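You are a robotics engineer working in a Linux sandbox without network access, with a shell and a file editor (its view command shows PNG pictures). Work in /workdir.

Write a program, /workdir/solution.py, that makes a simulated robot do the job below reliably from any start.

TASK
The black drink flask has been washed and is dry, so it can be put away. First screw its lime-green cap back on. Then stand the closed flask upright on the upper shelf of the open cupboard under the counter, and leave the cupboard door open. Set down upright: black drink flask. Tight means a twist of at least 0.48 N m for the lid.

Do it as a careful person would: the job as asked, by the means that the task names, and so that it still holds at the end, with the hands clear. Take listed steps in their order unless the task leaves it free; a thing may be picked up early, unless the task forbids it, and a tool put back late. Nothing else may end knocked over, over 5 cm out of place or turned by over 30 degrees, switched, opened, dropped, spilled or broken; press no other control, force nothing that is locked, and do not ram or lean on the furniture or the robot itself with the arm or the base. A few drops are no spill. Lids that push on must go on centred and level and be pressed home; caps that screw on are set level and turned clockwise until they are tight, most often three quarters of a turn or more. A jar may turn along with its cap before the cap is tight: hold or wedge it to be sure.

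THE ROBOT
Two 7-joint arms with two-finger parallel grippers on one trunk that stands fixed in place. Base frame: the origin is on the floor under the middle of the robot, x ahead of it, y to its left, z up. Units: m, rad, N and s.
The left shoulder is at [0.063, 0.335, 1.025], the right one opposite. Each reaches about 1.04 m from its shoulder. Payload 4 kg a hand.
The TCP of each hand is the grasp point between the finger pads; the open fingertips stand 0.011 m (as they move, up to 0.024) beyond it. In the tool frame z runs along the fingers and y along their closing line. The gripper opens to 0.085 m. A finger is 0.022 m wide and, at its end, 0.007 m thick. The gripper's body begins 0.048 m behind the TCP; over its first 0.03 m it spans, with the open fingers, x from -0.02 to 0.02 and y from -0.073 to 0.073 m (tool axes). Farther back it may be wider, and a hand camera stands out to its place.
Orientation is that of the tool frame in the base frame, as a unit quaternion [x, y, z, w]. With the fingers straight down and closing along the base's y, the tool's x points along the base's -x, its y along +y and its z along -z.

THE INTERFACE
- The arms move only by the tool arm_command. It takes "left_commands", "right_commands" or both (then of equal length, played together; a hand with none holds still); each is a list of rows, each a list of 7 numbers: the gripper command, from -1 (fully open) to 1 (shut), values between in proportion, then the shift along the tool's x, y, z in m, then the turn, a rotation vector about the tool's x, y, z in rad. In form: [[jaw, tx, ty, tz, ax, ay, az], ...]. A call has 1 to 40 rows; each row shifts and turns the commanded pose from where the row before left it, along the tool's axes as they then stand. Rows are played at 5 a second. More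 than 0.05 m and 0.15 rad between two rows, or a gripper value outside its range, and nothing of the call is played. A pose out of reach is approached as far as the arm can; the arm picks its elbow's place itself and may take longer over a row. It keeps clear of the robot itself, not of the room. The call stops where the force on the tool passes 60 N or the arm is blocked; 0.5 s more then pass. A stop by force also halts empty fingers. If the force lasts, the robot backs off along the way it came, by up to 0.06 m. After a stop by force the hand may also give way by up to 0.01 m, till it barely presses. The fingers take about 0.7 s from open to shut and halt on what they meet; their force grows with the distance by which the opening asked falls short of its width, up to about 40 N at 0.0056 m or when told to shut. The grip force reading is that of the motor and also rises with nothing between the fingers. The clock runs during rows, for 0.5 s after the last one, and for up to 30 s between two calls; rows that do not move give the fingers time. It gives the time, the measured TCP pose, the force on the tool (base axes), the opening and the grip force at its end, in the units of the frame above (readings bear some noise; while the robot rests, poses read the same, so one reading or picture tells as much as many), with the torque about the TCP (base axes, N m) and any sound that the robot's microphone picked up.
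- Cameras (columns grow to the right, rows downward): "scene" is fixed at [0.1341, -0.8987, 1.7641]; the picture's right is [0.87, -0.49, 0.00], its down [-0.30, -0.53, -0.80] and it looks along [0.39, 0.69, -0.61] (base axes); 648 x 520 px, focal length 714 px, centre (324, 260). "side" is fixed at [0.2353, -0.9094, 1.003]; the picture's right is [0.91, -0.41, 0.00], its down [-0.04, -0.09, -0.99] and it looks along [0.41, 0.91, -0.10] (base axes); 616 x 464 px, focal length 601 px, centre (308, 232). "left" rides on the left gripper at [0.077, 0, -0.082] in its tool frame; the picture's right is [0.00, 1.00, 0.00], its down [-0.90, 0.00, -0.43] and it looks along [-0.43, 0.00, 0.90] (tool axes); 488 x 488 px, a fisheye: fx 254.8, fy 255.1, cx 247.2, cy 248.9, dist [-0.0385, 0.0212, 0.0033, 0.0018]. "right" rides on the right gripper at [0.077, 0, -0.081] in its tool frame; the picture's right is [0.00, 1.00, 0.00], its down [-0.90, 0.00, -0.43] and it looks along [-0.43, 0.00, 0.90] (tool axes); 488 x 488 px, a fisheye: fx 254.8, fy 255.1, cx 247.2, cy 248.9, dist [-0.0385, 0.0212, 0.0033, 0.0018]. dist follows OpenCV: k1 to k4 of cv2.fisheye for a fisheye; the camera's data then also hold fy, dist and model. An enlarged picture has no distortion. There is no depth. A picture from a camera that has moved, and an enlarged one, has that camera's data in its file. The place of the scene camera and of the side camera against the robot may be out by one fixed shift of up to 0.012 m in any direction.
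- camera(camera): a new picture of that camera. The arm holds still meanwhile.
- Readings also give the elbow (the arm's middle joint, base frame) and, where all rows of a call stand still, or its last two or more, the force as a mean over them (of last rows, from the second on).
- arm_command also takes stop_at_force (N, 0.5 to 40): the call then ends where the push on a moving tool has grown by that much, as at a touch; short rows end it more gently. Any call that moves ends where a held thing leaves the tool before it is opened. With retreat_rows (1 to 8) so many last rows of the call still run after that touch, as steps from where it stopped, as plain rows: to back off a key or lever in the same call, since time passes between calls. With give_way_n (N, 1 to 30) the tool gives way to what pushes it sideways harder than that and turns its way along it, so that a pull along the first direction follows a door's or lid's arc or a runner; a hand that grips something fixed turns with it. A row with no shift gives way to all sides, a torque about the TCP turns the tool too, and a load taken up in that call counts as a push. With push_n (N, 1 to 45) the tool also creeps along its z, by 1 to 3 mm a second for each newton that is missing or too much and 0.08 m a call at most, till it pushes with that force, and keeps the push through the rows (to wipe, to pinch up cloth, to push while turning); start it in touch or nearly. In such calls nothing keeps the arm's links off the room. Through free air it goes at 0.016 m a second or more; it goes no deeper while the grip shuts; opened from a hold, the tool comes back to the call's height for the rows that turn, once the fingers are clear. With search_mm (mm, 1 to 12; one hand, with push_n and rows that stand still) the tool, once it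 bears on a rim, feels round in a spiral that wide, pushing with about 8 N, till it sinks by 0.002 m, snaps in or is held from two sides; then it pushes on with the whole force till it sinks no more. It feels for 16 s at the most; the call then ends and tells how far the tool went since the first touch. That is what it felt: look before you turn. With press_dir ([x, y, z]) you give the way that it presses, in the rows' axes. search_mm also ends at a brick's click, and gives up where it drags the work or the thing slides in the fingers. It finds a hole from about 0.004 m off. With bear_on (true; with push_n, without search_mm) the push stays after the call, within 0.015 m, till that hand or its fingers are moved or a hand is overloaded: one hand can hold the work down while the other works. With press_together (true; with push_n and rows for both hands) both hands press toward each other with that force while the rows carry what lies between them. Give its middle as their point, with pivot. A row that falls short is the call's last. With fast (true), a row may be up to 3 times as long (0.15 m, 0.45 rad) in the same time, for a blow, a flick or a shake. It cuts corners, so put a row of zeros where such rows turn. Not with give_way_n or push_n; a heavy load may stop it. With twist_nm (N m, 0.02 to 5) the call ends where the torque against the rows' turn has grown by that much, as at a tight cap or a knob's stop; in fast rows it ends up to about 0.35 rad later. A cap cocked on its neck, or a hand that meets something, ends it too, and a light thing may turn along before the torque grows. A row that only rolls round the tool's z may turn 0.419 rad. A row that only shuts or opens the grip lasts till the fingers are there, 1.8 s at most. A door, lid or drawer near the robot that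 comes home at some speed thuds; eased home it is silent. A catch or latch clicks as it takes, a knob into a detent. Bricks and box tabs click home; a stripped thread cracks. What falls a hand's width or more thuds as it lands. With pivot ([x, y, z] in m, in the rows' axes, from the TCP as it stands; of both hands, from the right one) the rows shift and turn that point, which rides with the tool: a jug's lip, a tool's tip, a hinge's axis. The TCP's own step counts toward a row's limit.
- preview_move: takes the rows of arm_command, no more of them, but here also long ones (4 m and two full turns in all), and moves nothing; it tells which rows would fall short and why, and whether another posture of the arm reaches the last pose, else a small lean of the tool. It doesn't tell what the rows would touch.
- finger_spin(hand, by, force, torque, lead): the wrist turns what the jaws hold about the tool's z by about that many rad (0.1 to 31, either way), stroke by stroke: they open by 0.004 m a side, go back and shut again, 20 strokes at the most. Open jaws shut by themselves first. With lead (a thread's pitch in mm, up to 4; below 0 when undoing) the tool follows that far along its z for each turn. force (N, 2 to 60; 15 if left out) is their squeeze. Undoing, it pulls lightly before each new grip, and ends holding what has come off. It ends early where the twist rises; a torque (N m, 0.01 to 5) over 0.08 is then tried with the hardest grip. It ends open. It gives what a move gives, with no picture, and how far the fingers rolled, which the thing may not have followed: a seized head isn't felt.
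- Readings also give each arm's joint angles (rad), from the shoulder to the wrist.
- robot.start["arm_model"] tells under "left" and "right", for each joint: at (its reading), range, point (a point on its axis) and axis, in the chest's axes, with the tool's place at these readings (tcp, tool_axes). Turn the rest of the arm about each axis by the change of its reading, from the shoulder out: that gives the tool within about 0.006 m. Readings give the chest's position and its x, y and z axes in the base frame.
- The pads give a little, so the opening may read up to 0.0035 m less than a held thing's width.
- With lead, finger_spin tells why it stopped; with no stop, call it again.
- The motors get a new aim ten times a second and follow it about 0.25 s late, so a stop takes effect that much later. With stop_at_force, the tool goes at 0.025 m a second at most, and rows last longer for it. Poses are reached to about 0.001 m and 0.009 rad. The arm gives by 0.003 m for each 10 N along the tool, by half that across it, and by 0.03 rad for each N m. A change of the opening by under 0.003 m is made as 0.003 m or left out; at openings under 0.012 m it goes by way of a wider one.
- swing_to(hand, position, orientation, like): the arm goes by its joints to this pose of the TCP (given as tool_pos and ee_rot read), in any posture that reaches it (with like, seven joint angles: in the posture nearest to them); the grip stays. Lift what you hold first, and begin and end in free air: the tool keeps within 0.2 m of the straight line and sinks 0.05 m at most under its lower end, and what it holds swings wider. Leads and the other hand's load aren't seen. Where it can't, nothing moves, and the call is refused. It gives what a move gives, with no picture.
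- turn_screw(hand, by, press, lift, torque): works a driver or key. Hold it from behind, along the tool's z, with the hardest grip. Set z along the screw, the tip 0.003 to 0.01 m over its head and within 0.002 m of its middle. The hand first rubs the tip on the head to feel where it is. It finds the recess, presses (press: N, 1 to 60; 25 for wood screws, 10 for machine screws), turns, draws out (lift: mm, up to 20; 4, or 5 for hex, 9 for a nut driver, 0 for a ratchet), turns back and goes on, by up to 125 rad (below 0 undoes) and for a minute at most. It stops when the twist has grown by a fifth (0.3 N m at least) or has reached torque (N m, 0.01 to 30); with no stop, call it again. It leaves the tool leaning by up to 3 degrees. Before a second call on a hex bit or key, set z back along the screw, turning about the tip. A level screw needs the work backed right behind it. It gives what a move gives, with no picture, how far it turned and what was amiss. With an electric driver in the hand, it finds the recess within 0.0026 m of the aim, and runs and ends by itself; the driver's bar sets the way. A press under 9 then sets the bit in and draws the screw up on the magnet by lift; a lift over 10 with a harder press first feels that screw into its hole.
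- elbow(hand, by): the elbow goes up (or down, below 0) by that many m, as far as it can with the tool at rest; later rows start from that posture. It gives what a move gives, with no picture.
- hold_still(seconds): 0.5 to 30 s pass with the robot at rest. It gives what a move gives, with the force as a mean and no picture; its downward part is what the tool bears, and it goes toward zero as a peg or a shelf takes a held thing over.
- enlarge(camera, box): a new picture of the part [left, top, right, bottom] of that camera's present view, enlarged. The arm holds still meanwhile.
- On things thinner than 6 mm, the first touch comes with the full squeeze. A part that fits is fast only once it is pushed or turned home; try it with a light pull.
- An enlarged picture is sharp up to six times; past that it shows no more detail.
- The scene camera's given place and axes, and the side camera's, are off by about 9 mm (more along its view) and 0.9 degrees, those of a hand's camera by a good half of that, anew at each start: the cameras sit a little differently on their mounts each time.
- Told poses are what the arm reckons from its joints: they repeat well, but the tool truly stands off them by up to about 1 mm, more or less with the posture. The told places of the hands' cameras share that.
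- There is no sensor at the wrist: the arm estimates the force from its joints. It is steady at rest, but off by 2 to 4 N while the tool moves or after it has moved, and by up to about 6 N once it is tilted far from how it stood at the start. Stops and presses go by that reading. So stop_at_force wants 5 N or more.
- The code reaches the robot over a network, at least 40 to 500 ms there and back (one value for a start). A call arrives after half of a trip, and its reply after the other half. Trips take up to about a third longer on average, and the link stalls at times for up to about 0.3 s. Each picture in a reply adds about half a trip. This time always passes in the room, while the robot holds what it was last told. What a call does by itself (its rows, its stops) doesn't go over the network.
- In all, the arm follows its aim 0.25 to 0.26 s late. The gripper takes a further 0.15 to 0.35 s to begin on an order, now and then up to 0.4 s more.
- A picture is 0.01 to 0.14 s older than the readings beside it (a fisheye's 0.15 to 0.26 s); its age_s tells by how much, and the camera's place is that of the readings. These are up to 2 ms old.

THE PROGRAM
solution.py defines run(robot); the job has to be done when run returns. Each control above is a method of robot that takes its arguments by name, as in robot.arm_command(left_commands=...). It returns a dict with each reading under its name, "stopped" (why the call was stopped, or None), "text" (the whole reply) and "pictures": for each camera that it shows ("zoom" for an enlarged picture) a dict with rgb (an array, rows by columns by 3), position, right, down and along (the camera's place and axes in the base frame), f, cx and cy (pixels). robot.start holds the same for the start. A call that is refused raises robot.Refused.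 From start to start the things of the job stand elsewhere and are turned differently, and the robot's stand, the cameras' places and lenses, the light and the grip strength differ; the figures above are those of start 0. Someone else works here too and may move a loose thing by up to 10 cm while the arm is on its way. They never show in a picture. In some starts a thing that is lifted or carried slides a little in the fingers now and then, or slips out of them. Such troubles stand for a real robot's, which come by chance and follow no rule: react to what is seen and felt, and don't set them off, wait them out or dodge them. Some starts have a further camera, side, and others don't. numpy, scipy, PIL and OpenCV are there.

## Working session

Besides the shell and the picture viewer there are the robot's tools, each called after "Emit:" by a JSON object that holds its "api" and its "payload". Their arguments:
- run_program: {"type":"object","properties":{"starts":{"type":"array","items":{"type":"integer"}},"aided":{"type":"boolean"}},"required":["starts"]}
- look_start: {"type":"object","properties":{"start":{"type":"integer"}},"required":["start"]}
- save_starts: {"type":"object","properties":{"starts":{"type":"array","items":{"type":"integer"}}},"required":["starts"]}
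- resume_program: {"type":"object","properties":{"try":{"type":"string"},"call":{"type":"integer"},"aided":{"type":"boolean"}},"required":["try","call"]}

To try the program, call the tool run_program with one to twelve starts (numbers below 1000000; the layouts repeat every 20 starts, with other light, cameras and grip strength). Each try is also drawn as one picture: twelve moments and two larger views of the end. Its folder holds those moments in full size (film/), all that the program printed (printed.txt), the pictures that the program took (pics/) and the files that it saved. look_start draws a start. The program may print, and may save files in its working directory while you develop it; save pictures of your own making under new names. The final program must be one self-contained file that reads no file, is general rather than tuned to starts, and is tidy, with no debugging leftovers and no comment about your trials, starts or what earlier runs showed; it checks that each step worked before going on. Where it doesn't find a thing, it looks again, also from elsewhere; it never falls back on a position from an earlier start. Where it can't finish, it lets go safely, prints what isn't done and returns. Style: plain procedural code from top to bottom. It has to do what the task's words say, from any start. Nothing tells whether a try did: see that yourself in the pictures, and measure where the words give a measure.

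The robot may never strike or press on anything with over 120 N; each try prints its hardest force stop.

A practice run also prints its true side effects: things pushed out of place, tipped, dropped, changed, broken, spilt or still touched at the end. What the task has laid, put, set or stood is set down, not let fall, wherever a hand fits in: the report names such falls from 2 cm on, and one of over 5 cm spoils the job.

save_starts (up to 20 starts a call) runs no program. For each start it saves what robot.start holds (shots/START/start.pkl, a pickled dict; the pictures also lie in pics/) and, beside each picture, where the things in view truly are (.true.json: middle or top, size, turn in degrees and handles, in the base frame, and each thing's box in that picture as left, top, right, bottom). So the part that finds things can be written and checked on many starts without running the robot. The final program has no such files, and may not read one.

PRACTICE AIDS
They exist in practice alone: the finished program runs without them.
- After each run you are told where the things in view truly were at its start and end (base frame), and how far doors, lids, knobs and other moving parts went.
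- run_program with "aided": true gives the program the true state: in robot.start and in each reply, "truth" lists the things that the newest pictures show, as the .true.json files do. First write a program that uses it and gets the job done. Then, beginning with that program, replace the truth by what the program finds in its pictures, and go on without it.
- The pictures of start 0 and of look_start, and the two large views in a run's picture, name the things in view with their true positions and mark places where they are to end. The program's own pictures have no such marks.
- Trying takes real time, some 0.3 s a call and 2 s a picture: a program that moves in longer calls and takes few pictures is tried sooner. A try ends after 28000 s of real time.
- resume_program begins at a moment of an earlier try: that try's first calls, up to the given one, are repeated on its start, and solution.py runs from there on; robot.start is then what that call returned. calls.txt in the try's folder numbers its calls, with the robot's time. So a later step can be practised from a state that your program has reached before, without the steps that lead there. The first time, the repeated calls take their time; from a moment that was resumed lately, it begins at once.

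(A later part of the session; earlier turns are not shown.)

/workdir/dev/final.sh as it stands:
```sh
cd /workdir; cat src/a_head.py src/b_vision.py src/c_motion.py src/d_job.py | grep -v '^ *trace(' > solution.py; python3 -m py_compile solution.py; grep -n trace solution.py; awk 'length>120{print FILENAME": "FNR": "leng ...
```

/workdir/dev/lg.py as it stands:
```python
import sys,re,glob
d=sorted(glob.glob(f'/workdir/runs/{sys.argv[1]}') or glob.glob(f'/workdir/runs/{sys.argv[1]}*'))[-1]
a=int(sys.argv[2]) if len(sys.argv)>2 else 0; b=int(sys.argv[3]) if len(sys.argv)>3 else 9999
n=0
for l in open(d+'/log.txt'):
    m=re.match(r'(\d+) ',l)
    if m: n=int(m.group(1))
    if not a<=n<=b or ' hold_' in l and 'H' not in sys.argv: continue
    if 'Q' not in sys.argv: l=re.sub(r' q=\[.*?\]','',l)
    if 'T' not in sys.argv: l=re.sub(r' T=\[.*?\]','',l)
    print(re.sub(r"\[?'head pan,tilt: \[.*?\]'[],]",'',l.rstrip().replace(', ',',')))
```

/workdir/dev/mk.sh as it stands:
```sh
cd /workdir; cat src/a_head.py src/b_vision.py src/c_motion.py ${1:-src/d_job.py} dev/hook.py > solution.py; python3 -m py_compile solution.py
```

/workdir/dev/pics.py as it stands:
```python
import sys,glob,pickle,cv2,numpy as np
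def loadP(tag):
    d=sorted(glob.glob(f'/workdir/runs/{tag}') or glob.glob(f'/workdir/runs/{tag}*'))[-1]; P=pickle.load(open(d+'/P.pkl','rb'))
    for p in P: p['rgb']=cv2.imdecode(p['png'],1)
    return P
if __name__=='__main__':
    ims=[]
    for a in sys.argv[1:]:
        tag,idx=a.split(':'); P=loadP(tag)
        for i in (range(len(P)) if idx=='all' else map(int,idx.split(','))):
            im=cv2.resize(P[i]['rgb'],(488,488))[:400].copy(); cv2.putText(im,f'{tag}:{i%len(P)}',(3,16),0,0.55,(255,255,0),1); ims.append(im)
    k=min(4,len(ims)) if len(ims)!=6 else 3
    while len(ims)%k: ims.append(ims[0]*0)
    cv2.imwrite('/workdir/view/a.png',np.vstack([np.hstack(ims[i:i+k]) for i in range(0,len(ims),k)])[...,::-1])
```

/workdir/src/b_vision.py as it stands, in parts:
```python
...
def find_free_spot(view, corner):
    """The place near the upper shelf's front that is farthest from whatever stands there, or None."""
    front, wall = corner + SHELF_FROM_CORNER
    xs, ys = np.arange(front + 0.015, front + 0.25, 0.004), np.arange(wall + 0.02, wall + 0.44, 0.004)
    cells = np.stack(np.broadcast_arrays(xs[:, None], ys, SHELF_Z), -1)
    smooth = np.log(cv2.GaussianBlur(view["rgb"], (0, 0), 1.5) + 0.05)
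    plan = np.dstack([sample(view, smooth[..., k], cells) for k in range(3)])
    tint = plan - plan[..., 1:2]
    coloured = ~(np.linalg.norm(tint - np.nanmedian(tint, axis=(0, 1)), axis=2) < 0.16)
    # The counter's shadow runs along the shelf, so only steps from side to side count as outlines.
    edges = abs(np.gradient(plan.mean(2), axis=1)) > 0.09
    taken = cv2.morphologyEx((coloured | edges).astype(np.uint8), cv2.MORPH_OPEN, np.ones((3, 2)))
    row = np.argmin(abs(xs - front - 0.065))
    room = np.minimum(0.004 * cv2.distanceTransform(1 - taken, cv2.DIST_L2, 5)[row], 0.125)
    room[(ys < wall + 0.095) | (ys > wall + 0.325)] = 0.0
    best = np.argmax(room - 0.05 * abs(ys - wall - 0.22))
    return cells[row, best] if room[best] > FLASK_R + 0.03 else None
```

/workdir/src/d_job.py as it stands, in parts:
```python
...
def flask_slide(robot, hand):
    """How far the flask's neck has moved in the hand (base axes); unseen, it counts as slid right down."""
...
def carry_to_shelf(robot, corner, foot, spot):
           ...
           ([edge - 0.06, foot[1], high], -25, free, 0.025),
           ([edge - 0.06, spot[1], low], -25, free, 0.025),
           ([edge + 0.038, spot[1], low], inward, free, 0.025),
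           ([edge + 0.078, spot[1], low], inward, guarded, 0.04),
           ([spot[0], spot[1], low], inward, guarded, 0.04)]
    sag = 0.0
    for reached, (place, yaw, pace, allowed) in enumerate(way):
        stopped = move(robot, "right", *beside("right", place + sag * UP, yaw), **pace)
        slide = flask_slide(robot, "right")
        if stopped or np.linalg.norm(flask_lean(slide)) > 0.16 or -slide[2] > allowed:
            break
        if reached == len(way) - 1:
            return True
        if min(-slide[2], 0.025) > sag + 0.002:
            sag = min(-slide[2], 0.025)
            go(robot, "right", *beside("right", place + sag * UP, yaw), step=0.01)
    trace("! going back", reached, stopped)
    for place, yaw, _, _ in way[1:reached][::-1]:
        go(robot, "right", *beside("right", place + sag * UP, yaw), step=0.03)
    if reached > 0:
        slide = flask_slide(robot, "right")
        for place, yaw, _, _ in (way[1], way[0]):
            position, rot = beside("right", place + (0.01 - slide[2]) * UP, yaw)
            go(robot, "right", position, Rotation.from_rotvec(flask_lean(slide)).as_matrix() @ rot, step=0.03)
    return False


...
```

Emit:
{"api": "resume_program", "payload": {"try": "028_start79", "call": 129}}

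```text
start 79: the program ran to its end; ended at 164 s after 0 calls; force stops 0; side effects: flask is still touched; flask/cap is still touched; picture: runs/033_start79/film.png
truly, at the start (base frame, m): black drink bottle middle [0.739, 0.338, 0.866], turned -69.0 degrees
truly, at the end (base frame, m): black drink bottle middle [0.72, 0.085, 0.867], turned -84.0 degrees; lid middle [0.715, -0.109, 0.777], turned 98.0 degrees; red-label pastry middle [0.895, -0.145, 0.762], turned -78.0 degrees; mooncake middle [0.912, 0.0, 0.766], turned -82.0 degrees; orange date cake pack middle [0.9, -0.24, 0.763], turned -10.0 degrees; mooncake middle [0.92, 0.15, 0.766], turned -65.0 degrees; mooncake middle [0.975, -0.03, 0.784], turned -90.0 degrees; yellow egg cake pack middle [0.9, -0.335, 0.763], turned -160.0 degrees; mooncake middle [1.001, -0.03, 0.784], turned -90.0 degrees; clear display tub middle [0.993, 0.068, 0.787], turned -90.0 degrees; paper cup middle [0.735, -0.107, 0.5], turned -90.0 degrees; mooncake middle [1.027, -0.03, 0.784], turned -90.0 degrees; mooncake middle [1.053, -0.03, 0.784], turned -90.0 degrees; mooncake middle [1.05, 0.14, 0.766], turned -105.0 degrees; box lid middle [1.08, -0.17, 0.792], turned -86.0 degrees; mooncake middle [1.079, -0.03, 0.784], turned -90.0 degrees
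None 0.0416 [0.7133, -0.1088, 0.8129] []
```

```bash
cd /workdir && sh dev/mk.sh
```

```text
(no output)
```

Emit:
{"api": "run_program", "payload": {"starts": [84,85,86,87,88,89,90,91,92,93,94,95]}}

```text
start 84: the program ran to its end; ended at 296 s after 154 calls; force stops 0; side effects: none; picture: runs/034_start84/film.png
truly, at the start (base frame, m): black drink bottle middle [0.665, 0.287, 0.866], turned 139.0 degrees; lid middle [0.73, -0.05, 0.761], turned -90.0 degrees
truly, at the end (base frame, m): black drink bottle middle [0.739, -0.115, 0.56], turned 137.0 degrees; lid middle [0.739, -0.115, 0.669], turned 12.0 degrees; right counter cupboard door middle [0.423, -0.405, 0.434], turned to 105.0 degrees (shut 0.0, open 108.0); paper cup middle [0.839, 0.085, 0.5], turned -90.0 degrees; red-label pastry middle [0.895, -0.145, 0.762], turned -78.0 degrees; mooncake middle [0.814, 0.198, 0.46], turned -90.0 degrees; orange date cake pack middle [0.9, -0.24, 0.763], turned -10.0 degrees; mooncake middle [0.912, 0.0, 0.766], turned -82.0 degrees; hand brush middle [0.819, -0.107, 0.207], turned -90.0 degrees
truly, parts that move: right counter cupboard door turns from 0 (shut) to 108 (open) degrees: 105 at the start, 105 to 105 on the way, 105 at the end
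Done: the cap is tight and the flask stands on the upper shelf.

start 85: the program ran to its end; ended at 284 s after 159 calls; force stops 0; side effects: none; picture: runs/034_start85/film.png
truly, at the start (base frame, m): black drink bottle middle [0.8, 0.257, 0.866], turned 41.0 degrees
truly, at the end (base frame, m): black drink bottle middle [0.79, -0.065, 0.56], turned 38.0 degrees; lid middle [0.79, -0.065, 0.669], turned 12.0 degrees; right counter cupboard door middle [0.473, -0.355, 0.434], turned to 105.0 degrees (shut 0.0, open 108.0); paper cup middle [0.889, 0.115, 0.5], turned -90.0 degrees; red-label pastry middle [0.945, -0.095, 0.762], turned -78.0 degrees; mooncake middle [0.864, 0.248, 0.46], turned -90.0 degrees; orange date cake pack middle [0.95, -0.19, 0.763], turned -10.0 degrees; mooncake middle [0.962, 0.05, 0.766], turned -82.0 degrees; hand brush middle [0.869, -0.058, 0.207], turned -90.0 degrees
truly, parts that move: right counter cupboard door turns from 0 (shut) to 108 (open) degrees: 105 at the start, 105 to 105 on the way, 105 at the end
Done: the cap is tight and the flask stands on the upper shelf.

start 86: the program ran to its end; ended at 331 s after 199 calls; force stops 0; side effects: none; picture: runs/034_start86/film.png
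truly, at the start (base frame, m): black drink bottle middle [0.76, 0.007, 0.866], turned 52.0 degrees
truly, at the end (base frame, m): black drink bottle middle [0.743, -0.123, 0.56], turned 44.0 degrees; top counter cupboard shelf top [0.939, 0.043, 0.444], turned -90.0 degrees; lid middle [0.743, -0.123, 0.669], turned 8.0 degrees; paper cup middle [0.839, -0.26, 0.5], turned -90.0 degrees; right counter cupboard door middle [0.423, -0.455, 0.434], turned to 105.0 degrees (shut 0.0, open 108.0); mooncake middle [0.814, 0.148, 0.46], turned -90.0 degrees; red-label pastry middle [0.895, -0.195, 0.762], turned -78.0 degrees; left counter cupboard door middle [0.651, 0.267, 0.434], turned to 0.0 degrees (shut 0.0, open 108.0); mooncake middle [0.912, -0.05, 0.766], turned -82.0 degrees; orange date cake pack middle [0.9, -0.29, 0.763], turned -10.0 degrees; hand brush middle [0.819, -0.157, 0.207], turned -90.0 degrees
truly, parts that move: right counter cupboard door turns from 0 (shut) to 108 (open) degrees: 105 at the start, 105 to 105 on the way, 105 at the end; left counter cupboard door turns from 0 (shut) to 108 (open) degrees: 0 at the start, 0 to 0 on the way, 0 at the end
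Done: the cap is tight and the flask stands on the upper shelf.

start 87: the program ran to its end; ended at 311 s after 210 calls; force stops 0; side effects: none; picture: runs/034_start87/film.png
truly, at the start (base frame, m): black drink bottle middle [0.721, 0.153, 0.866], turned 122.0 degrees
truly, at the end (base frame, m): black drink bottle middle [0.74, -0.328, 0.56], turned 117.0 degrees; top counter cupboard shelf top [0.939, -0.007, 0.444], turned -90.0 degrees; lid middle [0.74, -0.328, 0.669], turned 10.0 degrees; paper cup middle [0.719, -0.194, 0.5], turned -111.0 degrees; right counter cupboard door middle [0.423, -0.505, 0.434], turned to 105.0 degrees (shut 0.0, open 108.0); orange date cake pack middle [0.9, -0.34, 0.763], turned -10.0 degrees; red-label pastry middle [0.895, -0.245, 0.762], turned -78.0 degrees; yellow egg cake pack middle [0.9, -0.435, 0.763], turned -160.0 degrees
truly, parts that move: right counter cupboard door turns from 0 (shut) to 108 (open) degrees: 105 at the start, 105 to 105 on the way, 105 at the end
Done: the cap is tight and the flask stands on the upper shelf.

start 88: the program ran to its end; ended at 298 s after 180 calls; force stops 0; side effects: none; picture: runs/034_start88/film.png
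truly, at the start (base frame, m): black drink bottle middle [0.637, 0.005, 0.866], turned -57.0 degrees
truly, at the end (base frame, m): black drink bottle middle [0.735, -0.115, 0.56], turned -77.0 degrees; top counter cupboard shelf top [0.939, 0.093, 0.444], turned -90.0 degrees; lid middle [0.735, -0.115, 0.669], turned -8.0 degrees; right counter cupboard door middle [0.423, -0.405, 0.434], turned to 105.0 degrees (shut 0.0, open 108.0); paper cup middle [0.839, -0.246, 0.5], turned -90.0 degrees; red-label pastry middle [0.895, -0.145, 0.762], turned -78.0 degrees; orange date cake pack middle [0.9, -0.24, 0.763], turned -10.0 degrees; mooncake middle [0.814, 0.198, 0.46], turned -90.0 degrees; mooncake middle [0.912, 0.0, 0.766], turned -82.0 degrees; hand brush middle [0.819, -0.107, 0.207], turned -90.0 degrees
truly, parts that move: right counter cupboard door turns from 0 (shut) to 108 (open) degrees: 105 at the start, 105 to 105 on the way, 105 at the end
Done: the cap is tight and the flask stands on the upper shelf.

start 89: the program ran to its end; ended at 324 s after 202 calls; force stops 0; side effects: none; picture: runs/034_start89/film.png
truly, at the start (base frame, m): black drink bottle middle [0.662, 0.147, 0.866], turned -7.0 degrees
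truly, at the end (base frame, m): black drink bottle middle [0.788, -0.162, 0.56], turned -22.0 degrees; top counter cupboard shelf top [0.989, 0.043, 0.444], turned -90.0 degrees; lid middle [0.788, -0.162, 0.669], turned 0.0 degrees; right counter cupboard door middle [0.473, -0.455, 0.434], turned to 105.0 degrees (shut 0.0, open 108.0); paper cup middle [0.985, -0.157, 0.5], turned -90.0 degrees; red-label pastry middle [0.945, -0.195, 0.762], turned -78.0 degrees; mooncake middle [0.864, 0.148, 0.46], turned -90.0 degrees; orange date cake pack middle [0.95, -0.29, 0.763], turned -10.0 degrees; mooncake middle [0.962, -0.05, 0.766], turned -82.0 degrees; hand brush middle [0.869, -0.158, 0.207], turned -90.0 degrees
truly, parts that move: right counter cupboard door turns from 0 (shut) to 108 (open) degrees: 105 at the start, 105 to 105 on the way, 105 at the end
Done: the cap is tight and the flask stands on the upper shelf.

start 90: the program ran to its end; ended at 292 s after 160 calls; force stops 0; side effects: none; picture: runs/034_start90/film.png
truly, at the start (base frame, m): black drink bottle middle [0.736, 0.217, 0.866], turned 23.0 degrees; lid middle [0.73, -0.1, 0.761], turned -90.0 degrees
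truly, at the end (base frame, m): black drink bottle middle [0.744, -0.126, 0.56], turned 19.0 degrees; top counter cupboard shelf top [0.939, 0.043, 0.444], turned -90.0 degrees; lid middle [0.744, -0.126, 0.669], turned 11.0 degrees; paper cup middle [0.839, -0.27, 0.5], turned -90.0 degrees; right counter cupboard door middle [0.423, -0.455, 0.434], turned to 105.0 degrees (shut 0.0, open 108.0); mooncake middle [0.814, 0.148, 0.46], turned -90.0 degrees; red-label pastry middle [0.895, -0.195, 0.762], turned -78.0 degrees; mooncake middle [0.912, -0.05, 0.766], turned -82.0 degrees; left counter cupboard door middle [0.651, 0.267, 0.434], turned to 0.0 degrees (shut 0.0, open 108.0); orange date cake pack middle [0.9, -0.29, 0.763], turned -10.0 degrees; hand brush middle [0.819, -0.157, 0.207], turned -90.0 degrees
truly, parts that move: shop scale tare button slides from 0 (shut) to 2 (open) mm: -0 at the start, -0 to -0 on the way, -0 at the end; right counter cupboard door turns from 0 (shut) to 108 (open) degrees: 105 at the start, 105 to 105 on the way, 105 at the end; left counter cupboard door turns from 0 (shut) to 108 (open) degrees: 0 at the start, 0 to 0 on the way, 0 at the end
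Done: the cap is tight and the flask stands on the upper shelf.

start 91: the program ran to its end; ended at 258 s after 177 calls; force stops 0; side effects: none; picture: runs/034_start91/film.png
truly, at the start (base frame, m): black drink bottle middle [0.779, 0.054, 0.866], turned 7.0 degrees
truly, at the end (base frame, m): black drink bottle middle [0.791, -0.113, 0.56], turned 6.0 degrees; top counter cupboard shelf top [0.989, 0.093, 0.444], turned -90.0 degrees; lid middle [0.791, -0.113, 0.669], turned 14.0 degrees; right counter cupboard door middle [0.473, -0.405, 0.434], turned to 105.0 degrees (shut 0.0, open 108.0); paper cup middle [0.978, -0.107, 0.5], turned -90.0 degrees; red-label pastry middle [0.945, -0.145, 0.762], turned -78.0 degrees; mooncake middle [0.864, 0.198, 0.46], turned -90.0 degrees; orange date cake pack middle [0.95, -0.24, 0.763], turned -10.0 degrees; mooncake middle [0.962, 0.0, 0.766], turned -82.0 degrees; hand brush middle [0.869, -0.108, 0.207], turned -90.0 degrees
truly, parts that move: right counter cupboard door turns from 0 (shut) to 108 (open) degrees: 105 at the start, 105 to 105 on the way, 105 at the end
Done: the cap is tight and the flask stands on the upper shelf.

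start 92: the program ran to its end; ended at 256 s after 159 calls; force stops 0; side effects: none; picture: runs/034_start92/film.png
truly, at the start (base frame, m): black drink bottle middle [0.675, 0.285, 0.866], turned 173.0 degrees
truly, at the end (base frame, m): black drink bottle middle [0.739, -0.119, 0.56], turned 165.0 degrees; top counter cupboard shelf top [0.939, 0.093, 0.444], turned -90.0 degrees; lid middle [0.739, -0.119, 0.669], turned 7.0 degrees; right counter cupboard door middle [0.423, -0.405, 0.434], turned to 105.0 degrees (shut 0.0, open 108.0); paper cup middle [0.839, -0.253, 0.5], turned -90.0 degrees; red-label pastry middle [0.895, -0.145, 0.762], turned -78.0 degrees; orange date cake pack middle [0.9, -0.24, 0.763], turned -10.0 degrees; mooncake middle [0.814, 0.198, 0.46], turned -90.0 degrees; mooncake middle [0.912, 0.0, 0.766], turned -82.0 degrees; hand brush middle [0.819, -0.107, 0.207], turned -90.0 degrees
truly, parts that move: right counter cupboard door turns from 0 (shut) to 108 (open) degrees: 105 at the start, 105 to 105 on the way, 105 at the end
Done: the cap is tight and the flask stands on the upper shelf.

start 93: the program ran to its end; ended at 386 s after 225 calls; force stops 0; side effects: none; picture: runs/034_start93/film.png
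truly, at the start (base frame, m): black drink bottle middle [0.794, 0.216, 0.866], turned 95.0 degrees
truly, at the end (base frame, m): black drink bottle middle [0.788, -0.286, 0.56], turned 89.0 degrees; top counter cupboard shelf top [0.989, 0.043, 0.444], turned -90.0 degrees; lid middle [0.788, -0.286, 0.669], turned 9.0 degrees; right counter cupboard door middle [0.473, -0.455, 0.434], turned to 105.0 degrees (shut 0.0, open 108.0); paper cup middle [0.796, -0.157, 0.5], turned -90.0 degrees; orange date cake pack middle [0.95, -0.29, 0.763], turned -10.0 degrees; red-label pastry middle [0.945, -0.195, 0.762], turned -78.0 degrees; yellow egg cake pack middle [0.95, -0.385, 0.763], turned -160.0 degrees
truly, parts that move: shop scale tare button slides from 0 (shut) to 2 (open) mm: -0 at the start, -0 to -0 on the way, -0 at the end; right counter cupboard door turns from 0 (shut) to 108 (open) degrees: 105 at the start, 105 to 105 on the way, 105 at the end
Done: the cap is tight and the flask stands on the upper shelf.

start 94: the program ran to its end; ended at 279 s after 162 calls; force stops 0; side effects: none; picture: runs/034_start94/film.png
truly, at the start (base frame, m): black drink bottle middle [0.855, 0.278, 0.866], turned -87.0 degrees
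truly, at the end (base frame, m): black drink bottle middle [0.792, -0.037, 0.56], turned -93.0 degrees; top counter cupboard shelf top [0.989, 0.143, 0.444], turned -90.0 degrees; lid middle [0.792, -0.037, 0.669], turned 9.0 degrees; paper cup middle [0.889, -0.177, 0.5], turned -90.0 degrees; right counter cupboard door middle [0.473, -0.355, 0.434], turned to 105.0 degrees (shut 0.0, open 108.0); mooncake middle [0.864, 0.248, 0.46], turned -90.0 degrees; red-label pastry middle [0.945, -0.095, 0.762], turned -78.0 degrees; mooncake middle [0.962, 0.05, 0.766], turned -82.0 degrees; orange date cake pack middle [0.95, -0.19, 0.763], turned -10.0 degrees; left counter cupboard door middle [0.701, 0.367, 0.434], turned to 0.0 degrees (shut 0.0, open 108.0); hand brush middle [0.869, -0.058, 0.207], turned -90.0 degrees
truly, parts that move: green print button slides from 0 (shut) to 3 (open) mm: -0 at the start, -0 to -0 on the way, -0 at the end; right counter cupboard door turns from 0 (shut) to 108 (open) degrees: 105 at the start, 105 to 105 on the way, 105 at the end; left counter cupboard door turns from 0 (shut) to 108 (open) degrees: 0 at the start, 0 to 0 on the way, 0 at the end
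Done: the cap is tight and the flask stands on the upper shelf.

start 95: the program ran to its end; ended at 261 s after 184 calls; force stops 0; side effects: flask was dropped, not set down; picture: runs/034_start95/film.png
truly, at the start (base frame, m): black drink bottle middle [0.816, 0.174, 0.866], turned 157.0 degrees
truly, at the end (base frame, m): black drink bottle middle [0.547, -0.207, 0.117], turned 153.0 degrees; red-label pastry middle [0.945, -0.195, 0.762], turned -78.0 degrees
truly, parts that move: right counter cupboard door turns from 0 (shut) to 108 (open) degrees: 105 at the start, 105 to 105 on the way, 105 at the end
Not done: the flask is closed but not put away (the right hand did not get to [ 0.589 -0.225  0.909] (stopped in row 4 (right hand): the held thing left the tool; the commanded pose is now the measured one)).
```

```bash
cd /workdir && sh dev/final.sh; python3 dev/ev.py $(ls runs | tail -1 | cut -c1-3) | sed 's/Done: the cap.*/OK/'
```

```text
929 solution.py
034_start84 | spin4.311 | spin0.017 || OK
034_start85 | spin4.311 | spin0.017 || OK
034_start86 | 35/p11:slide l[0,0,-12] | 78/p24:cap [3.1,10.9,-0.07,-0.03] | 99/p30:slide l[-1,1,-3] | spin4.311 | spin0.017 || OK
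034_start87 | 38/p12:slide l[-1,0,-10] | 96/p30:above 14.9 | 97/p30:right hand): it sank and bears again, or is held from two sides | spin4.311 | spin0.017 | 162/p47:slide r[13,-6,-13] | 162/p47:! going back1 None | 164/p48:slide r[14,-7,-13] || OK
034_start88 | 59/p18:right hand): the held thing left the tool | spin4.73 | spin0.017 || OK
034_start89 | 38/p12:slide l[-3,6,-10] | 81/p25:cap [4.3,11.1,-0.01,-0.01] | spin4.311 | spin0.017 | 158/p46:slide r[3,0,-12] | 158/p46:! going back0 None || OK
034_start90 | 73/p23:above 15.9 | 74/p23:right hand): it sank and bears again, or is held from two sides | spin4.311 | spin0.017 || OK
034_start91 | spin4.311 | spin0.017 | 132/p38:slide r[-1,0,-12] | 132/p38:! going back0 None | 161/p47:slide r[-6,2,-14] | 165/p48:slide r[-6,0,-14] | 168/p49:slide r[-5,0,-13] | 171/p50:slide r[-4,-1,-14] || OK
034_start92 | spin4.328 | spin0.017 || OK
034_start93 | 35/p11:slide l[-1,0,-10] | 105/p32:slide l[-1,2,-2] | 137/p42:slide l[0,2,0] | 143/p44:slide l[0,3,0] | spin4.311 | spin0.017 || OK
034_start94 | spin4.311 | spin0.035 || OK
034_start95 | 38/p12:slide l[-1,3,-1] | 41/p13:slide l[-1,3,-1] | 75/p23:cap [3.1,12.5,-0.06,-0.02] | 99/p30:slide l[-2,6,-9] | spin4.311 | spin0.017 | 178/p52:slide r[-13,7,-17] | 178/p52:! going back1 None | 180/p53:slide r[-13,7,-17] | 181/p53:right hand): the held thing left the tool || : the flask is closed but not put away (the right hand did not get to [ 0.589 -0.225  0.909] (stopped in row 4 (right hand): the held thing left the tool; the commanded pose is now the measured one)).
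```

```bash
cd /workdir && python3 dev/lg.py 034_start95 168 190 | cut -c1-230; echo; python3 dev/lg.py 034_start87 138 146 | grep spot; python3 dev/lg.py 034_start87 156 168 | cut -c1-200; python3 dev/lg.py 034_start87 192 212 | cut -c1-200; python3 dev/pics.py 034_start95:50,51,52,53 034_start87:-4,-3,-2,-1; for r in 020 026 030 034; do python3 dev/ev.py $r; done | grep -o "start[0-9]*\|[0-9]*/p[0-9]*:slide r[^ ]*\|back[0-9]" | tr '\n' ' ' | sed 's/start[0-9]* \(start[0-9]* \)*start/start/g'
```

```text
169 camera right pic49
   # take right 3 [0.7003,-0.2209,0.75]
170 arm_c r t=242.6 p=[0.7035,-0.2223,0.8721] w=0.0669 g=32.0 F=[-0.9,1.9,-4.0]
172 camera right pic50
173 arm_c r t=245.3 p=[0.7017,-0.2248,0.8817] w=0.0669 g=31.6 F=[-0.3,2.6,-6.8]
175 camera right pic51
   # slide right [0.1969,-0.1382,-0.2402]
176 arm_c r t=249.0 p=[0.5892,-0.225,0.8814] w=0.0653 g=31.2 F=[1.2,2.3,-3.9]
178 camera right pic52
   # slide right [-12.9365,6.5558,-16.6869]
   # ! going back 1 None
180 camera right pic53
   # slide right [-12.8472,6.5098,-16.8282]
181 arm_c r t=253.9 p=[0.5881,-0.2247,0.9097] w=0.0333 g=2.0 F=[-0.9,2.6,-3.8]  ['heard: thud','stopped in row 4 (right hand): the held thing left the tool; the commanded pose is now the measured one']
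182 arm_c r t=256.9 p=[0.5885,-0.2247,0.8642] w=0.0 g=23.4 F=[-1.0,3.7,-0.7] {'stop_at_force': 7}
183 arm_c r t=259.3 p=[0.5885,-0.2247,0.8641] w=0.0848 g=0.0 F=[-1.0,3.7,-0.7]
184 arm_c r t=261.3 p=[0.5157,-0.1908,0.8637] w=0.0848 g=0.0 F=[-0.1,3.0,-1.9]

   # spot [0.7399,-0.329,0.444]
156 camera right pic45
157 arm_c r t=242.5 p=[0.7022,-0.2225,0.8822] w=0.0672 g=42.4 F=[-3.1,-4.9,-5.3]
159 camera right pic46
   # slide right [-0.4883,0.2361,-0.0337]
160 arm_c r t=246.3 p=[0.5362,-0.2219,0.8814] w=0.0668 g=42.3 F=[-1.5,-4.9,-5.4]
162 camera right pic47
   # slide right [13.3228,-6.3021,-12.5823]
   # ! going back 1 None
164 camera right pic48
   # slide right [13.5149,-6.6271,-12.6558]
165 arm_c r t=250.6 p=[0.5379,-0.2211,0.9046] w=0.0668 g=42.3 F=[-3.1,-5.5,-5.0]
166 arm_c r t=252.9 p=[0.7022,-0.2236,0.9045] w=0.0668 g=42.4 F=[-3.5,-4.1,-4.7]
167 arm_c r t=255.2 p=[0.701,-0.2228,0.883] w=0.0668 g=41.8 F=[-2.8,-4.1,-3.0] {'stop_at_force': 7} ["stopped in row 8 (right hand): the force on the tool changed by as much as was asked; the commande
168 arm_c r t=257.2 p=[0.701,-0.2228,0.8832] w=0.0852 g=0.1 F=[-2.8,-3.9,-3.4]
192 camera right pic56
   # slide right [0.2456,0.0745,-0.7825]
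193 arm_c r t=287.2 p=[0.5379,-0.3295,0.5745] w=0.0656 g=38.8 F=[-2.9,-4.1,-3.3]
195 camera right pic57
   # slide right [-1.4182,0.6139,-1.1389]
196 arm_c r t=290.6 p=[0.636,-0.3306,0.5742] w=0.0656 g=39.0 F=[-2.7,-5.3,-4.4]
198 camera right pic58
   # slide right [-0.0255,-0.3657,-0.2224]
199 arm_c r t=294.9 p=[0.676,-0.3304,0.5751] w=0.0656 g=38.7 F=[-3.1,-3.5,-4.6] {'stop_at_force': 8}
201 camera right pic59
   # slide right [-0.2061,0.0567,-0.5538]
202 arm_c r t=300.2 p=[0.7433,-0.3298,0.5748] w=0.0656 g=38.8 F=[-3.7,-4.0,-5.4] {'stop_at_force': 8}
204 camera right pic60
   # slide right [-0.0932,-0.4658,-0.6122]
205 arm_c r t=303.5 p=[0.7438,-0.3294,0.5665] w=0.0656 g=39.4 F=[-3.0,-3.7,-3.7] {'stop_at_force': 7} ["stopped in row 6 (right hand): the force on the tool changed by as much as was asked; the comman
206 arm_c r t=305.4 p=[0.7436,-0.3303,0.5668] w=0.0852 g=0.1 F=[-2.7,-3.9,-3.4]
207 arm_c r t=307.2 p=[0.687,-0.3089,0.5669] w=0.0852 g=0.0 F=[-2.8,-4.2,-2.0]
209 camera right pic61
   # ring on the shelf [0.744,-0.3313,0.6571]
210 arm_c r t=310.5 p=[0.5373,-0.3297,0.566] w=0.0852 g=0.0 F=[-2.3,-4.1,-2.8]
start22 153/p44:slide r[3,0,-11] back0 191/p56:slide r[1,1,-2] start31 153/p44:slide r[0,1,-4] 157/p45:slide r[-3,2,-11] 161/p46:slide r[-2,1,-11] 164/p47:slide r[-2,1,-11] 167/p48:slide r[-3,1,-17] start38 157/p45:slide r[-3,2,-4] 161/p46:slide r[-3,1,-4] 164/p47:slide r[-3,1,-4] 167/p48:slide r[-2,1,-4] start43 141/p41:slide r[-2,1,0] 144/p42:slide r[-2,2,0] start44 184/p54:slide r[-1,0,-8] back0 start67 154/p44:slide r[-1,-1,-10] back0 start87 162/p47:slide r[13,-6,-13] back1 164/p48:slide r[14,-7,-13] start89 158/p46:slide r[3,0,-12] back0 start91 132/p38:slide r[-1,0,-12] back0 161/p47:slide r[-6,2,-14] 165/p48:slide r[-6,0,-14] 168/p49:slide r[-5,0,-13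] 171/p50:slide r[-4,-1,-14] start95 178/p52:slide r[-13,7,-17] back1 180/p53:slide r[-13,7,-17] 
```

View /workdir/view/a.png

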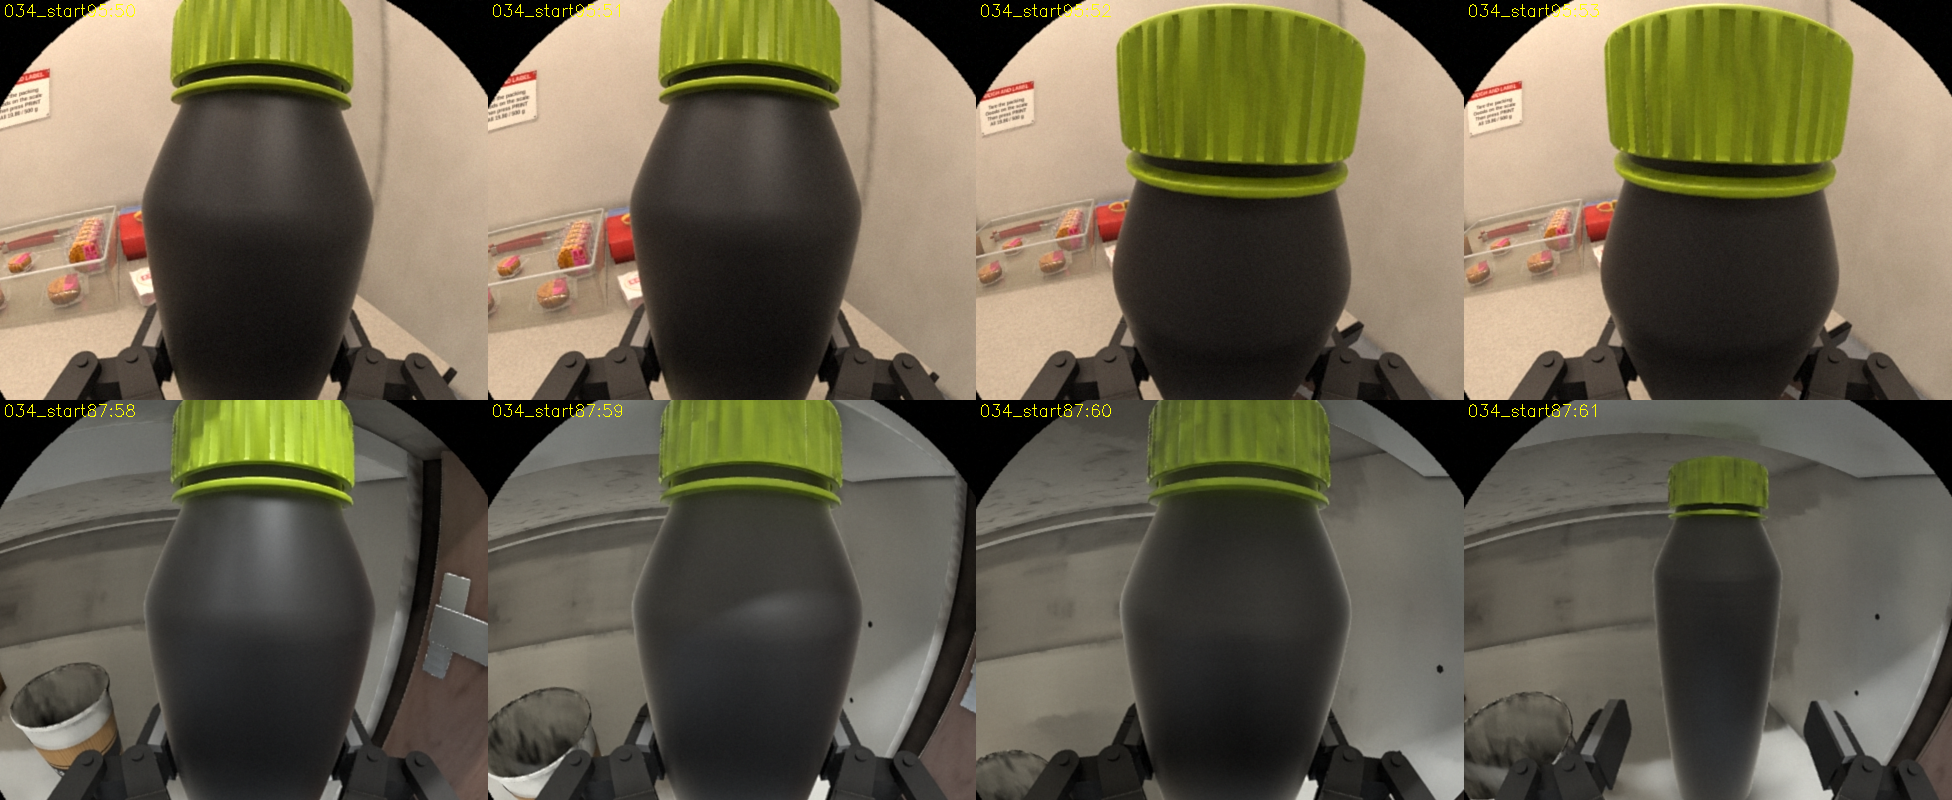

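```bash
cd /workdir && cat dev/env.py | head -60; head -c 1500 dev/k3.py; cat > solution.py <<'E'
import numpy as np
from scipy.spatial.transform import Rotation
def run(robot):
    R=Rotation.from_quat(robot.start['right_ee_rot']).as_matrix()
    def mv(d,n):
        o=robot.arm_command(right_commands=[[1,*(R.T@np.array(d)/n).tolist(),0,0,0]]*n)
        print(o['t'],o['right_tool_pos'],o['right_width'],o['right_gripper_force'],o['stopped'])
    mv([0,0,0.027],3); mv([0.11,0,0],6)
E
```

```text
import pickle, json, time, glob, sys
sys.path.insert(0,'/workdir/dev')
from pics import loadP
exec(open('/workdir/src/a_head.py').read()+open('/workdir/src/b_vision.py').read()+open('/workdir/src/c_motion.py').read())
np.set_printoptions(precision=4,suppress=True,linewidth=160)
def V(p): return make_view(p,p['tcp'],p['rot'],p['mount'])
def trace(*a): pass
import sys; sys.path.insert(0,'/workdir/dev')
from kin import *
np.set_printoptions(precision=2,suppress=True,linewidth=150)
def ik0(h,pos,rot,q0,j3=0):
    lo,hi=np.array(M[h]['range']).T
    def f(q):
        p,r,_=fk(h,q)
        return np.r_[(p-pos)*3,R.from_matrix(r@rot.T).as_rotvec(),0.1*(q[2]-j3)]
    s=least_squares(f,np.clip(q0,lo+.06,hi-.06),bounds=(lo+.02,hi-.02))
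    p,r,pts=fk(h,s.x)
    return s.x,np.linalg.norm(p-pos),R.from_matrix(r@rot.T).magnitude(),pts
L=[-0.5,0.8,0,1.9,1.2,-1.5,-0.3]; Rr=[0.8,1,0,2,-1,-1.5,-0.3]; Rd=[0.3,1,0,1,0,1,2.3]
def show(items):
    for h,pos,rot,q0 in items:
        q,e,er,pts=ik0(h,np.array(pos),rot,np.array(q0,float)); print(h,pos,q,'err %.3f %.3f'%(e,er),'elb',pts[3],'wr',pts[5],'%.3f'%np.linalg.norm(pts[5]-pts[1]))
```

Emit:
{"api": "resume_program", "payload": {"try": "034_start95", "call": 180}}

```text
start 95: the program ran to its end; ended at 256 s after 2 calls; force stops 0; side effects: flask is still touched; flask/cap is still touched; picture: runs/035_start95/film.png
truly, at the start (base frame, m): black drink bottle middle [0.816, 0.174, 0.866], turned 157.0 degrees
truly, at the end (base frame, m): black drink bottle middle [0.652, -0.213, 0.839], turned 137.0 degrees; lid middle [0.711, -0.222, 0.93], turned -7.0 degrees; red-label pastry middle [0.945, -0.195, 0.762], turned -78.0 degrees; orange date cake pack middle [0.95, -0.29, 0.763], turned -10.0 degrees; yellow egg cake pack middle [0.95, -0.385, 0.763], turned -160.0 degrees; mooncake middle [0.962, -0.05, 0.766], turned -82.0 degrees; mooncake middle [1.025, -0.08, 0.784], turned -90.0 degrees; mooncake middle [1.051, -0.08, 0.784], turned -90.0 degrees; mooncake middle [1.077, -0.08, 0.784], turned -90.0 degrees; paper cup middle [0.824, -0.157, 0.5], turned -90.0 degrees; clear display tub middle [1.042, 0.018, 0.787], turned -90.0 degrees; mooncake middle [0.97, 0.1, 0.766], turned -65.0 degrees; mooncake middle [1.103, -0.08, 0.784], turned -90.0 degrees; box lid middle [1.13, -0.22, 0.792], turned -86.0 degrees
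truly, parts that move: right counter cupboard door turns from 0 (shut) to 108 (open) degrees: 105 at the start, 105 to 105 on the way, 105 at the end
253.7 [0.5892, -0.2249, 0.9093] 0.0648 31.7 None
255.5 [0.6986, -0.2249, 0.91] 0.0632 25.5 None
```

```bash
cd /workdir && sh dev/final.sh
```

```text
929 solution.py
```

```bash
cd /workdir && python3 - <<'E'
p='src/d_job.py'
s=open(p).read()
old='''        slide = flask_slide(robot, "right")
        for place, yaw, _, _ in (way[1], way[0]):
'''
assert old in s
s=s.replace(old,'''        for place, yaw, _, _ in (way[1], way[0]):
            slide = flask_slide(robot, "right")
''')
open(p,'w').write(s)
p='src/b_vision.py'
s=open(p).read()
assert 'wall + 0.095' in s
open(p,'w').write(s.replace('wall + 0.095','wall + 0.076'))
E
python3 - <<'E'
import glob,re,numpy as np,json
o=[]
for f in sorted(glob.glob('/workdir/runs/0[23][0-9]_*/log.txt')):
    m=re.search(r'# corner \[(.*), (.*)\]',open(f).read())
    if m: o.append([(float(m.group(1))-0.6+0.025)%0.05-0.025,(float(m.group(2))+0.4+0.025)%0.05-0.025])
o=np.array(o)*1000; print(len(o),o.mean(0),o.std(0),o.min(0),o.max(0))
E
sh dev/mk.sh
```

```text
39 [-4.92051282  2.76923077] [2.96225655 3.25388555] [-12.8  -2. ] [ 4. 12.]
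```

Emit:
{"api": "run_program", "payload": {"starts": [107,127,99,113,115,101,103,147]}}

```text
start 107: the program ran to its end; ended at 283 s after 174 calls; force stops 0; side effects: none; picture: runs/036_start107/film.png
truly, at the start (base frame, m): black drink bottle middle [0.721, 0.153, 0.866], turned 122.0 degrees
truly, at the end (base frame, m): black drink bottle middle [0.741, -0.356, 0.56], turned 97.0 degrees; top counter cupboard shelf top [0.939, -0.007, 0.444], turned -90.0 degrees; right counter cupboard door middle [0.423, -0.505, 0.434], turned to 105.0 degrees (shut 0.0, open 108.0); lid middle [0.741, -0.356, 0.669], turned -15.0 degrees; paper cup middle [0.728, -0.207, 0.5], turned -90.0 degrees; orange date cake pack middle [0.9, -0.34, 0.763], turned -10.0 degrees; yellow egg cake pack middle [0.9, -0.435, 0.763], turned -160.0 degrees; red-label pastry middle [0.895, -0.245, 0.762], turned -78.0 degrees
truly, parts that move: right counter cupboard door turns from 0 (shut) to 108 (open) degrees: 105 at the start, 105 to 105 on the way, 105 at the end
Done: the cap is tight and the flask stands on the upper shelf.

start 127: the program ran to its end; ended at 242 s after 153 calls; force stops 0; side effects: none; picture: runs/036_start127/film.png
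truly, at the start (base frame, m): black drink bottle middle [0.721, 0.153, 0.866], turned 122.0 degrees
truly, at the end (base frame, m): black drink bottle middle [0.74, -0.353, 0.56], turned 94.0 degrees; top counter cupboard shelf top [0.939, -0.007, 0.444], turned -90.0 degrees; lid middle [0.74, -0.353, 0.67], turned -8.0 degrees; right counter cupboard door middle [0.423, -0.505, 0.434], turned to 105.0 degrees (shut 0.0, open 108.0); paper cup middle [0.728, -0.207, 0.5], turned -90.0 degrees; orange date cake pack middle [0.9, -0.34, 0.763], turned -10.0 degrees; yellow egg cake pack middle [0.9, -0.435, 0.763], turned -160.0 degrees; red-label pastry middle [0.895, -0.245, 0.762], turned -78.0 degrees
truly, parts that move: right counter cupboard door turns from 0 (shut) to 108 (open) degrees: 105 at the start, 105 to 105 on the way, 105 at the end
Done: the cap is tight and the flask stands on the upper shelf.

start 99: the program ran to its end; ended at 365 s after 217 calls; force stops 0; side effects: none; picture: runs/036_start99/film.png
truly, at the start (base frame, m): black drink bottle middle [0.739, 0.338, 0.866], turned -69.0 degrees; top counter cupboard shelf top [0.939, 0.093, 0.444], turned -90.0 degrees
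truly, at the end (base frame, m): black drink bottle middle [0.737, -0.251, 0.56], turned -85.0 degrees; top counter cupboard shelf top [0.939, 0.093, 0.444], turned -90.0 degrees; lid middle [0.737, -0.251, 0.669], turned 0.0 degrees; right counter cupboard door middle [0.423, -0.405, 0.434], turned to 105.0 degrees (shut 0.0, open 108.0); paper cup middle [0.735, -0.107, 0.5], turned -90.0 degrees; orange date cake pack middle [0.9, -0.24, 0.763], turned -10.0 degrees; yellow egg cake pack middle [0.9, -0.335, 0.763], turned -160.0 degrees; red-label pastry middle [0.895, -0.145, 0.762], turned -78.0 degrees
truly, parts that move: shop scale tare button slides from 0 (shut) to 2 (open) mm: -0 at the start, -0 to -0 on the way, -0 at the end; green print button slides from 0 (shut) to 3 (open) mm: -0 at the start, -0 to -0 on the way, -0 at the end; right counter cupboard door turns from 0 (shut) to 108 (open) degrees: 105 at the start, 105 to 105 on the way, 105 at the end
Done: the cap is tight and the flask stands on the upper shelf.

start 113: the program ran to its end; ended at 270 s after 178 calls; force stops 0; side effects: none; picture: runs/036_start113/film.png
truly, at the start (base frame, m): black drink bottle middle [0.794, 0.216, 0.866], turned 95.0 degrees
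truly, at the end (base frame, m): black drink bottle middle [0.786, -0.308, 0.56], turned 64.0 degrees; top counter cupboard shelf top [0.989, 0.043, 0.444], turned -90.0 degrees; right counter cupboard door middle [0.473, -0.455, 0.434], turned to 105.0 degrees (shut 0.0, open 108.0); lid middle [0.786, -0.308, 0.67], turned -18.0 degrees; paper cup middle [0.796, -0.157, 0.5], turned -90.0 degrees; orange date cake pack middle [0.95, -0.29, 0.763], turned -10.0 degrees; yellow egg cake pack middle [0.95, -0.385, 0.763], turned -160.0 degrees; red-label pastry middle [0.945, -0.195, 0.762], turned -78.0 degrees
truly, parts that move: shop scale tare button slides from 0 (shut) to 2 (open) mm: -0 at the start, -0 to -0 on the way, -0 at the end; right counter cupboard door turns from 0 (shut) to 108 (open) degrees: 105 at the start, 105 to 105 on the way, 105 at the end
Done: the cap is tight and the flask stands on the upper shelf.

start 115: the program ran to its end; ended at 268 s after 156 calls; force stops 0; side effects: none; picture: runs/036_start115/film.png
truly, at the start (base frame, m): black drink bottle middle [0.816, 0.174, 0.866], turned 157.0 degrees; top counter cupboard shelf top [0.989, 0.043, 0.444], turned -90.0 degrees
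truly, at the end (base frame, m): black drink bottle middle [0.785, -0.304, 0.56], turned 139.0 degrees; top counter cupboard shelf top [0.989, 0.043, 0.444], turned -90.0 degrees; right counter cupboard door middle [0.473, -0.455, 0.434], turned to 105.0 degrees (shut 0.0, open 108.0); lid middle [0.785, -0.304, 0.669], turned -3.0 degrees; paper cup middle [0.824, -0.157, 0.5], turned -90.0 degrees; orange date cake pack middle [0.95, -0.29, 0.763], turned -10.0 degrees; yellow egg cake pack middle [0.95, -0.385, 0.763], turned -160.0 degrees; red-label pastry middle [0.945, -0.195, 0.762], turned -78.0 degrees
truly, parts that move: right counter cupboard door turns from 0 (shut) to 108 (open) degrees: 105 at the start, 105 to 105 on the way, 105 at the end
Done: the cap is tight and the flask stands on the upper shelf.

start 101: the program ran to its end; ended at 244 s after 156 calls; force stops 0; side effects: none; picture: runs/036_start101/film.png
truly, at the start (base frame, m): black drink bottle middle [0.659, 0.153, 0.866], turned 132.0 degrees
truly, at the end (base frame, m): black drink bottle middle [0.739, -0.232, 0.56], turned 119.0 degrees; top counter cupboard shelf top [0.939, 0.093, 0.444], turned -90.0 degrees; lid middle [0.739, -0.232, 0.669], turned 0.0 degrees; right counter cupboard door middle [0.423, -0.405, 0.434], turned to 105.0 degrees (shut 0.0, open 108.0); paper cup middle [0.805, -0.107, 0.5], turned -90.0 degrees; orange date cake pack middle [0.9, -0.24, 0.763], turned -10.0 degrees; red-label pastry middle [0.895, -0.145, 0.762], turned -78.0 degrees; yellow egg cake pack middle [0.9, -0.335, 0.763], turned -160.0 degrees
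truly, parts that move: right counter cupboard door turns from 0 (shut) to 108 (open) degrees: 105 at the start, 105 to 105 on the way, 105 at the end
Done: the cap is tight and the flask stands on the upper shelf.

start 103: the program ran to its end; ended at 234 s after 159 calls; force stops 0; side effects: none; picture: runs/036_start103/film.png
truly, at the start (base frame, m): black drink bottle middle [0.622, 0.244, 0.866], turned 104.0 degrees
truly, at the end (base frame, m): black drink bottle middle [0.742, -0.24, 0.56], turned 94.0 degrees; top counter cupboard shelf top [0.939, 0.093, 0.444], turned -90.0 degrees; lid middle [0.742, -0.24, 0.669], turned 5.0 degrees; right counter cupboard door middle [0.423, -0.405, 0.434], turned to 105.0 degrees (shut 0.0, open 108.0); paper cup middle [0.801, -0.107, 0.5], turned -90.0 degrees; orange date cake pack middle [0.9, -0.24, 0.763], turned -10.0 degrees; red-label pastry middle [0.895, -0.145, 0.762], turned -78.0 degrees; yellow egg cake pack middle [0.9, -0.335, 0.763], turned -160.0 degrees
truly, parts that move: right counter cupboard door turns from 0 (shut) to 108 (open) degrees: 105 at the start, 105 to 105 on the way, 105 at the end
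Done: the cap is tight and the flask stands on the upper shelf.

start 147: the program ran to its end; ended at 281 s after 156 calls; force stops 0; side effects: none; picture: runs/036_start147/film.png
truly, at the start (base frame, m): black drink bottle middle [0.721, 0.153, 0.866], turned 122.0 degrees
truly, at the end (base frame, m): black drink bottle middle [0.737, -0.36, 0.56], turned 96.0 degrees; top counter cupboard shelf top [0.939, -0.007, 0.444], turned -90.0 degrees; right counter cupboard door middle [0.423, -0.505, 0.434], turned to 105.0 degrees (shut 0.0, open 108.0); lid middle [0.737, -0.36, 0.67], turned -8.0 degrees; paper cup middle [0.728, -0.207, 0.5], turned -90.0 degrees; orange date cake pack middle [0.9, -0.34, 0.763], turned -10.0 degrees; yellow egg cake pack middle [0.9, -0.435, 0.763], turned -160.0 degrees; red-label pastry middle [0.895, -0.245, 0.762], turned -78.0 degrees
truly, parts that move: right counter cupboard door turns from 0 (shut) to 108 (open) degrees: 105 at the start, 105 to 105 on the way, 105 at the end
Done: the cap is tight and the flask stands on the upper shelf.
```

```bash
cd /workdir && sh dev/final.sh; R=$(ls runs | tail -1 | cut -c1-3); python3 dev/ev.py $R | sed 's/Done: the cap.*/OK/'; grep -H "# spot\|# corner" runs/${R}_*/log.txt | sed 's/runs.//;s/.log.txt//' | paste - - 
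```

```text
929 solution.py
036_start101 | spin4.311 | spin0.017 || OK
036_start103 | spin4.328 | spin0.017 || OK
036_start107 | 38/p12:slide l[-3,4,-10] | spin4.311 | spin0.017 || OK
036_start113 | 62/p19:right hand): the held thing left the tool | spin4.311 | spin0.035 | 163/p46:slide r[-2,1,-1] | 166/p47:slide r[-2,1,-1] || OK
036_start115 | spin4.311 | spin0.017 || OK
036_start127 | spin4.311 | spin0.017 || OK
036_start147 | spin4.311 | spin0.017 || OK
036_start99 | 64/p20:cap [4.5,12.0,-0.01,-0.01] | 94/p29:slide l[0,1,-3] | spin4.311 | spin0.017 | 167/p49:slide r[-12,3,-15] | 167/p49:! going back1 None | 169/p50:slide r[-13,3,-15] | 172/p51:slide r[-15,3,-11] || OK
036_start101:   # corner [0.5953, -0.398]	036_start101:   # spot [0.7403, -0.231, 0.444]
036_start103:   # corner [0.5996, -0.402]	036_start103:   # spot [0.7446, -0.239, 0.444]
036_start107:   # corner [0.5941, -0.494]	036_start107:   # spot [0.7391, -0.355, 0.444]
036_start113:   # corner [0.644, -0.448]	036_start113:   # spot [0.789, -0.309, 0.444]
036_start115:   # corner [0.6392, -0.444]	036_start115:   # spot [0.7842, -0.305, 0.444]
036_start127:   # corner [0.5969, -0.492]	036_start127:   # spot [0.7419, -0.353, 0.444]
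036_start147:   # corner [0.5933, -0.498]	036_start147:   # spot [0.7383, -0.359, 0.444]
036_start99:   # corner [0.5926, -0.39]	036_start99:   # spot [0.7376, -0.251, 0.444]
```

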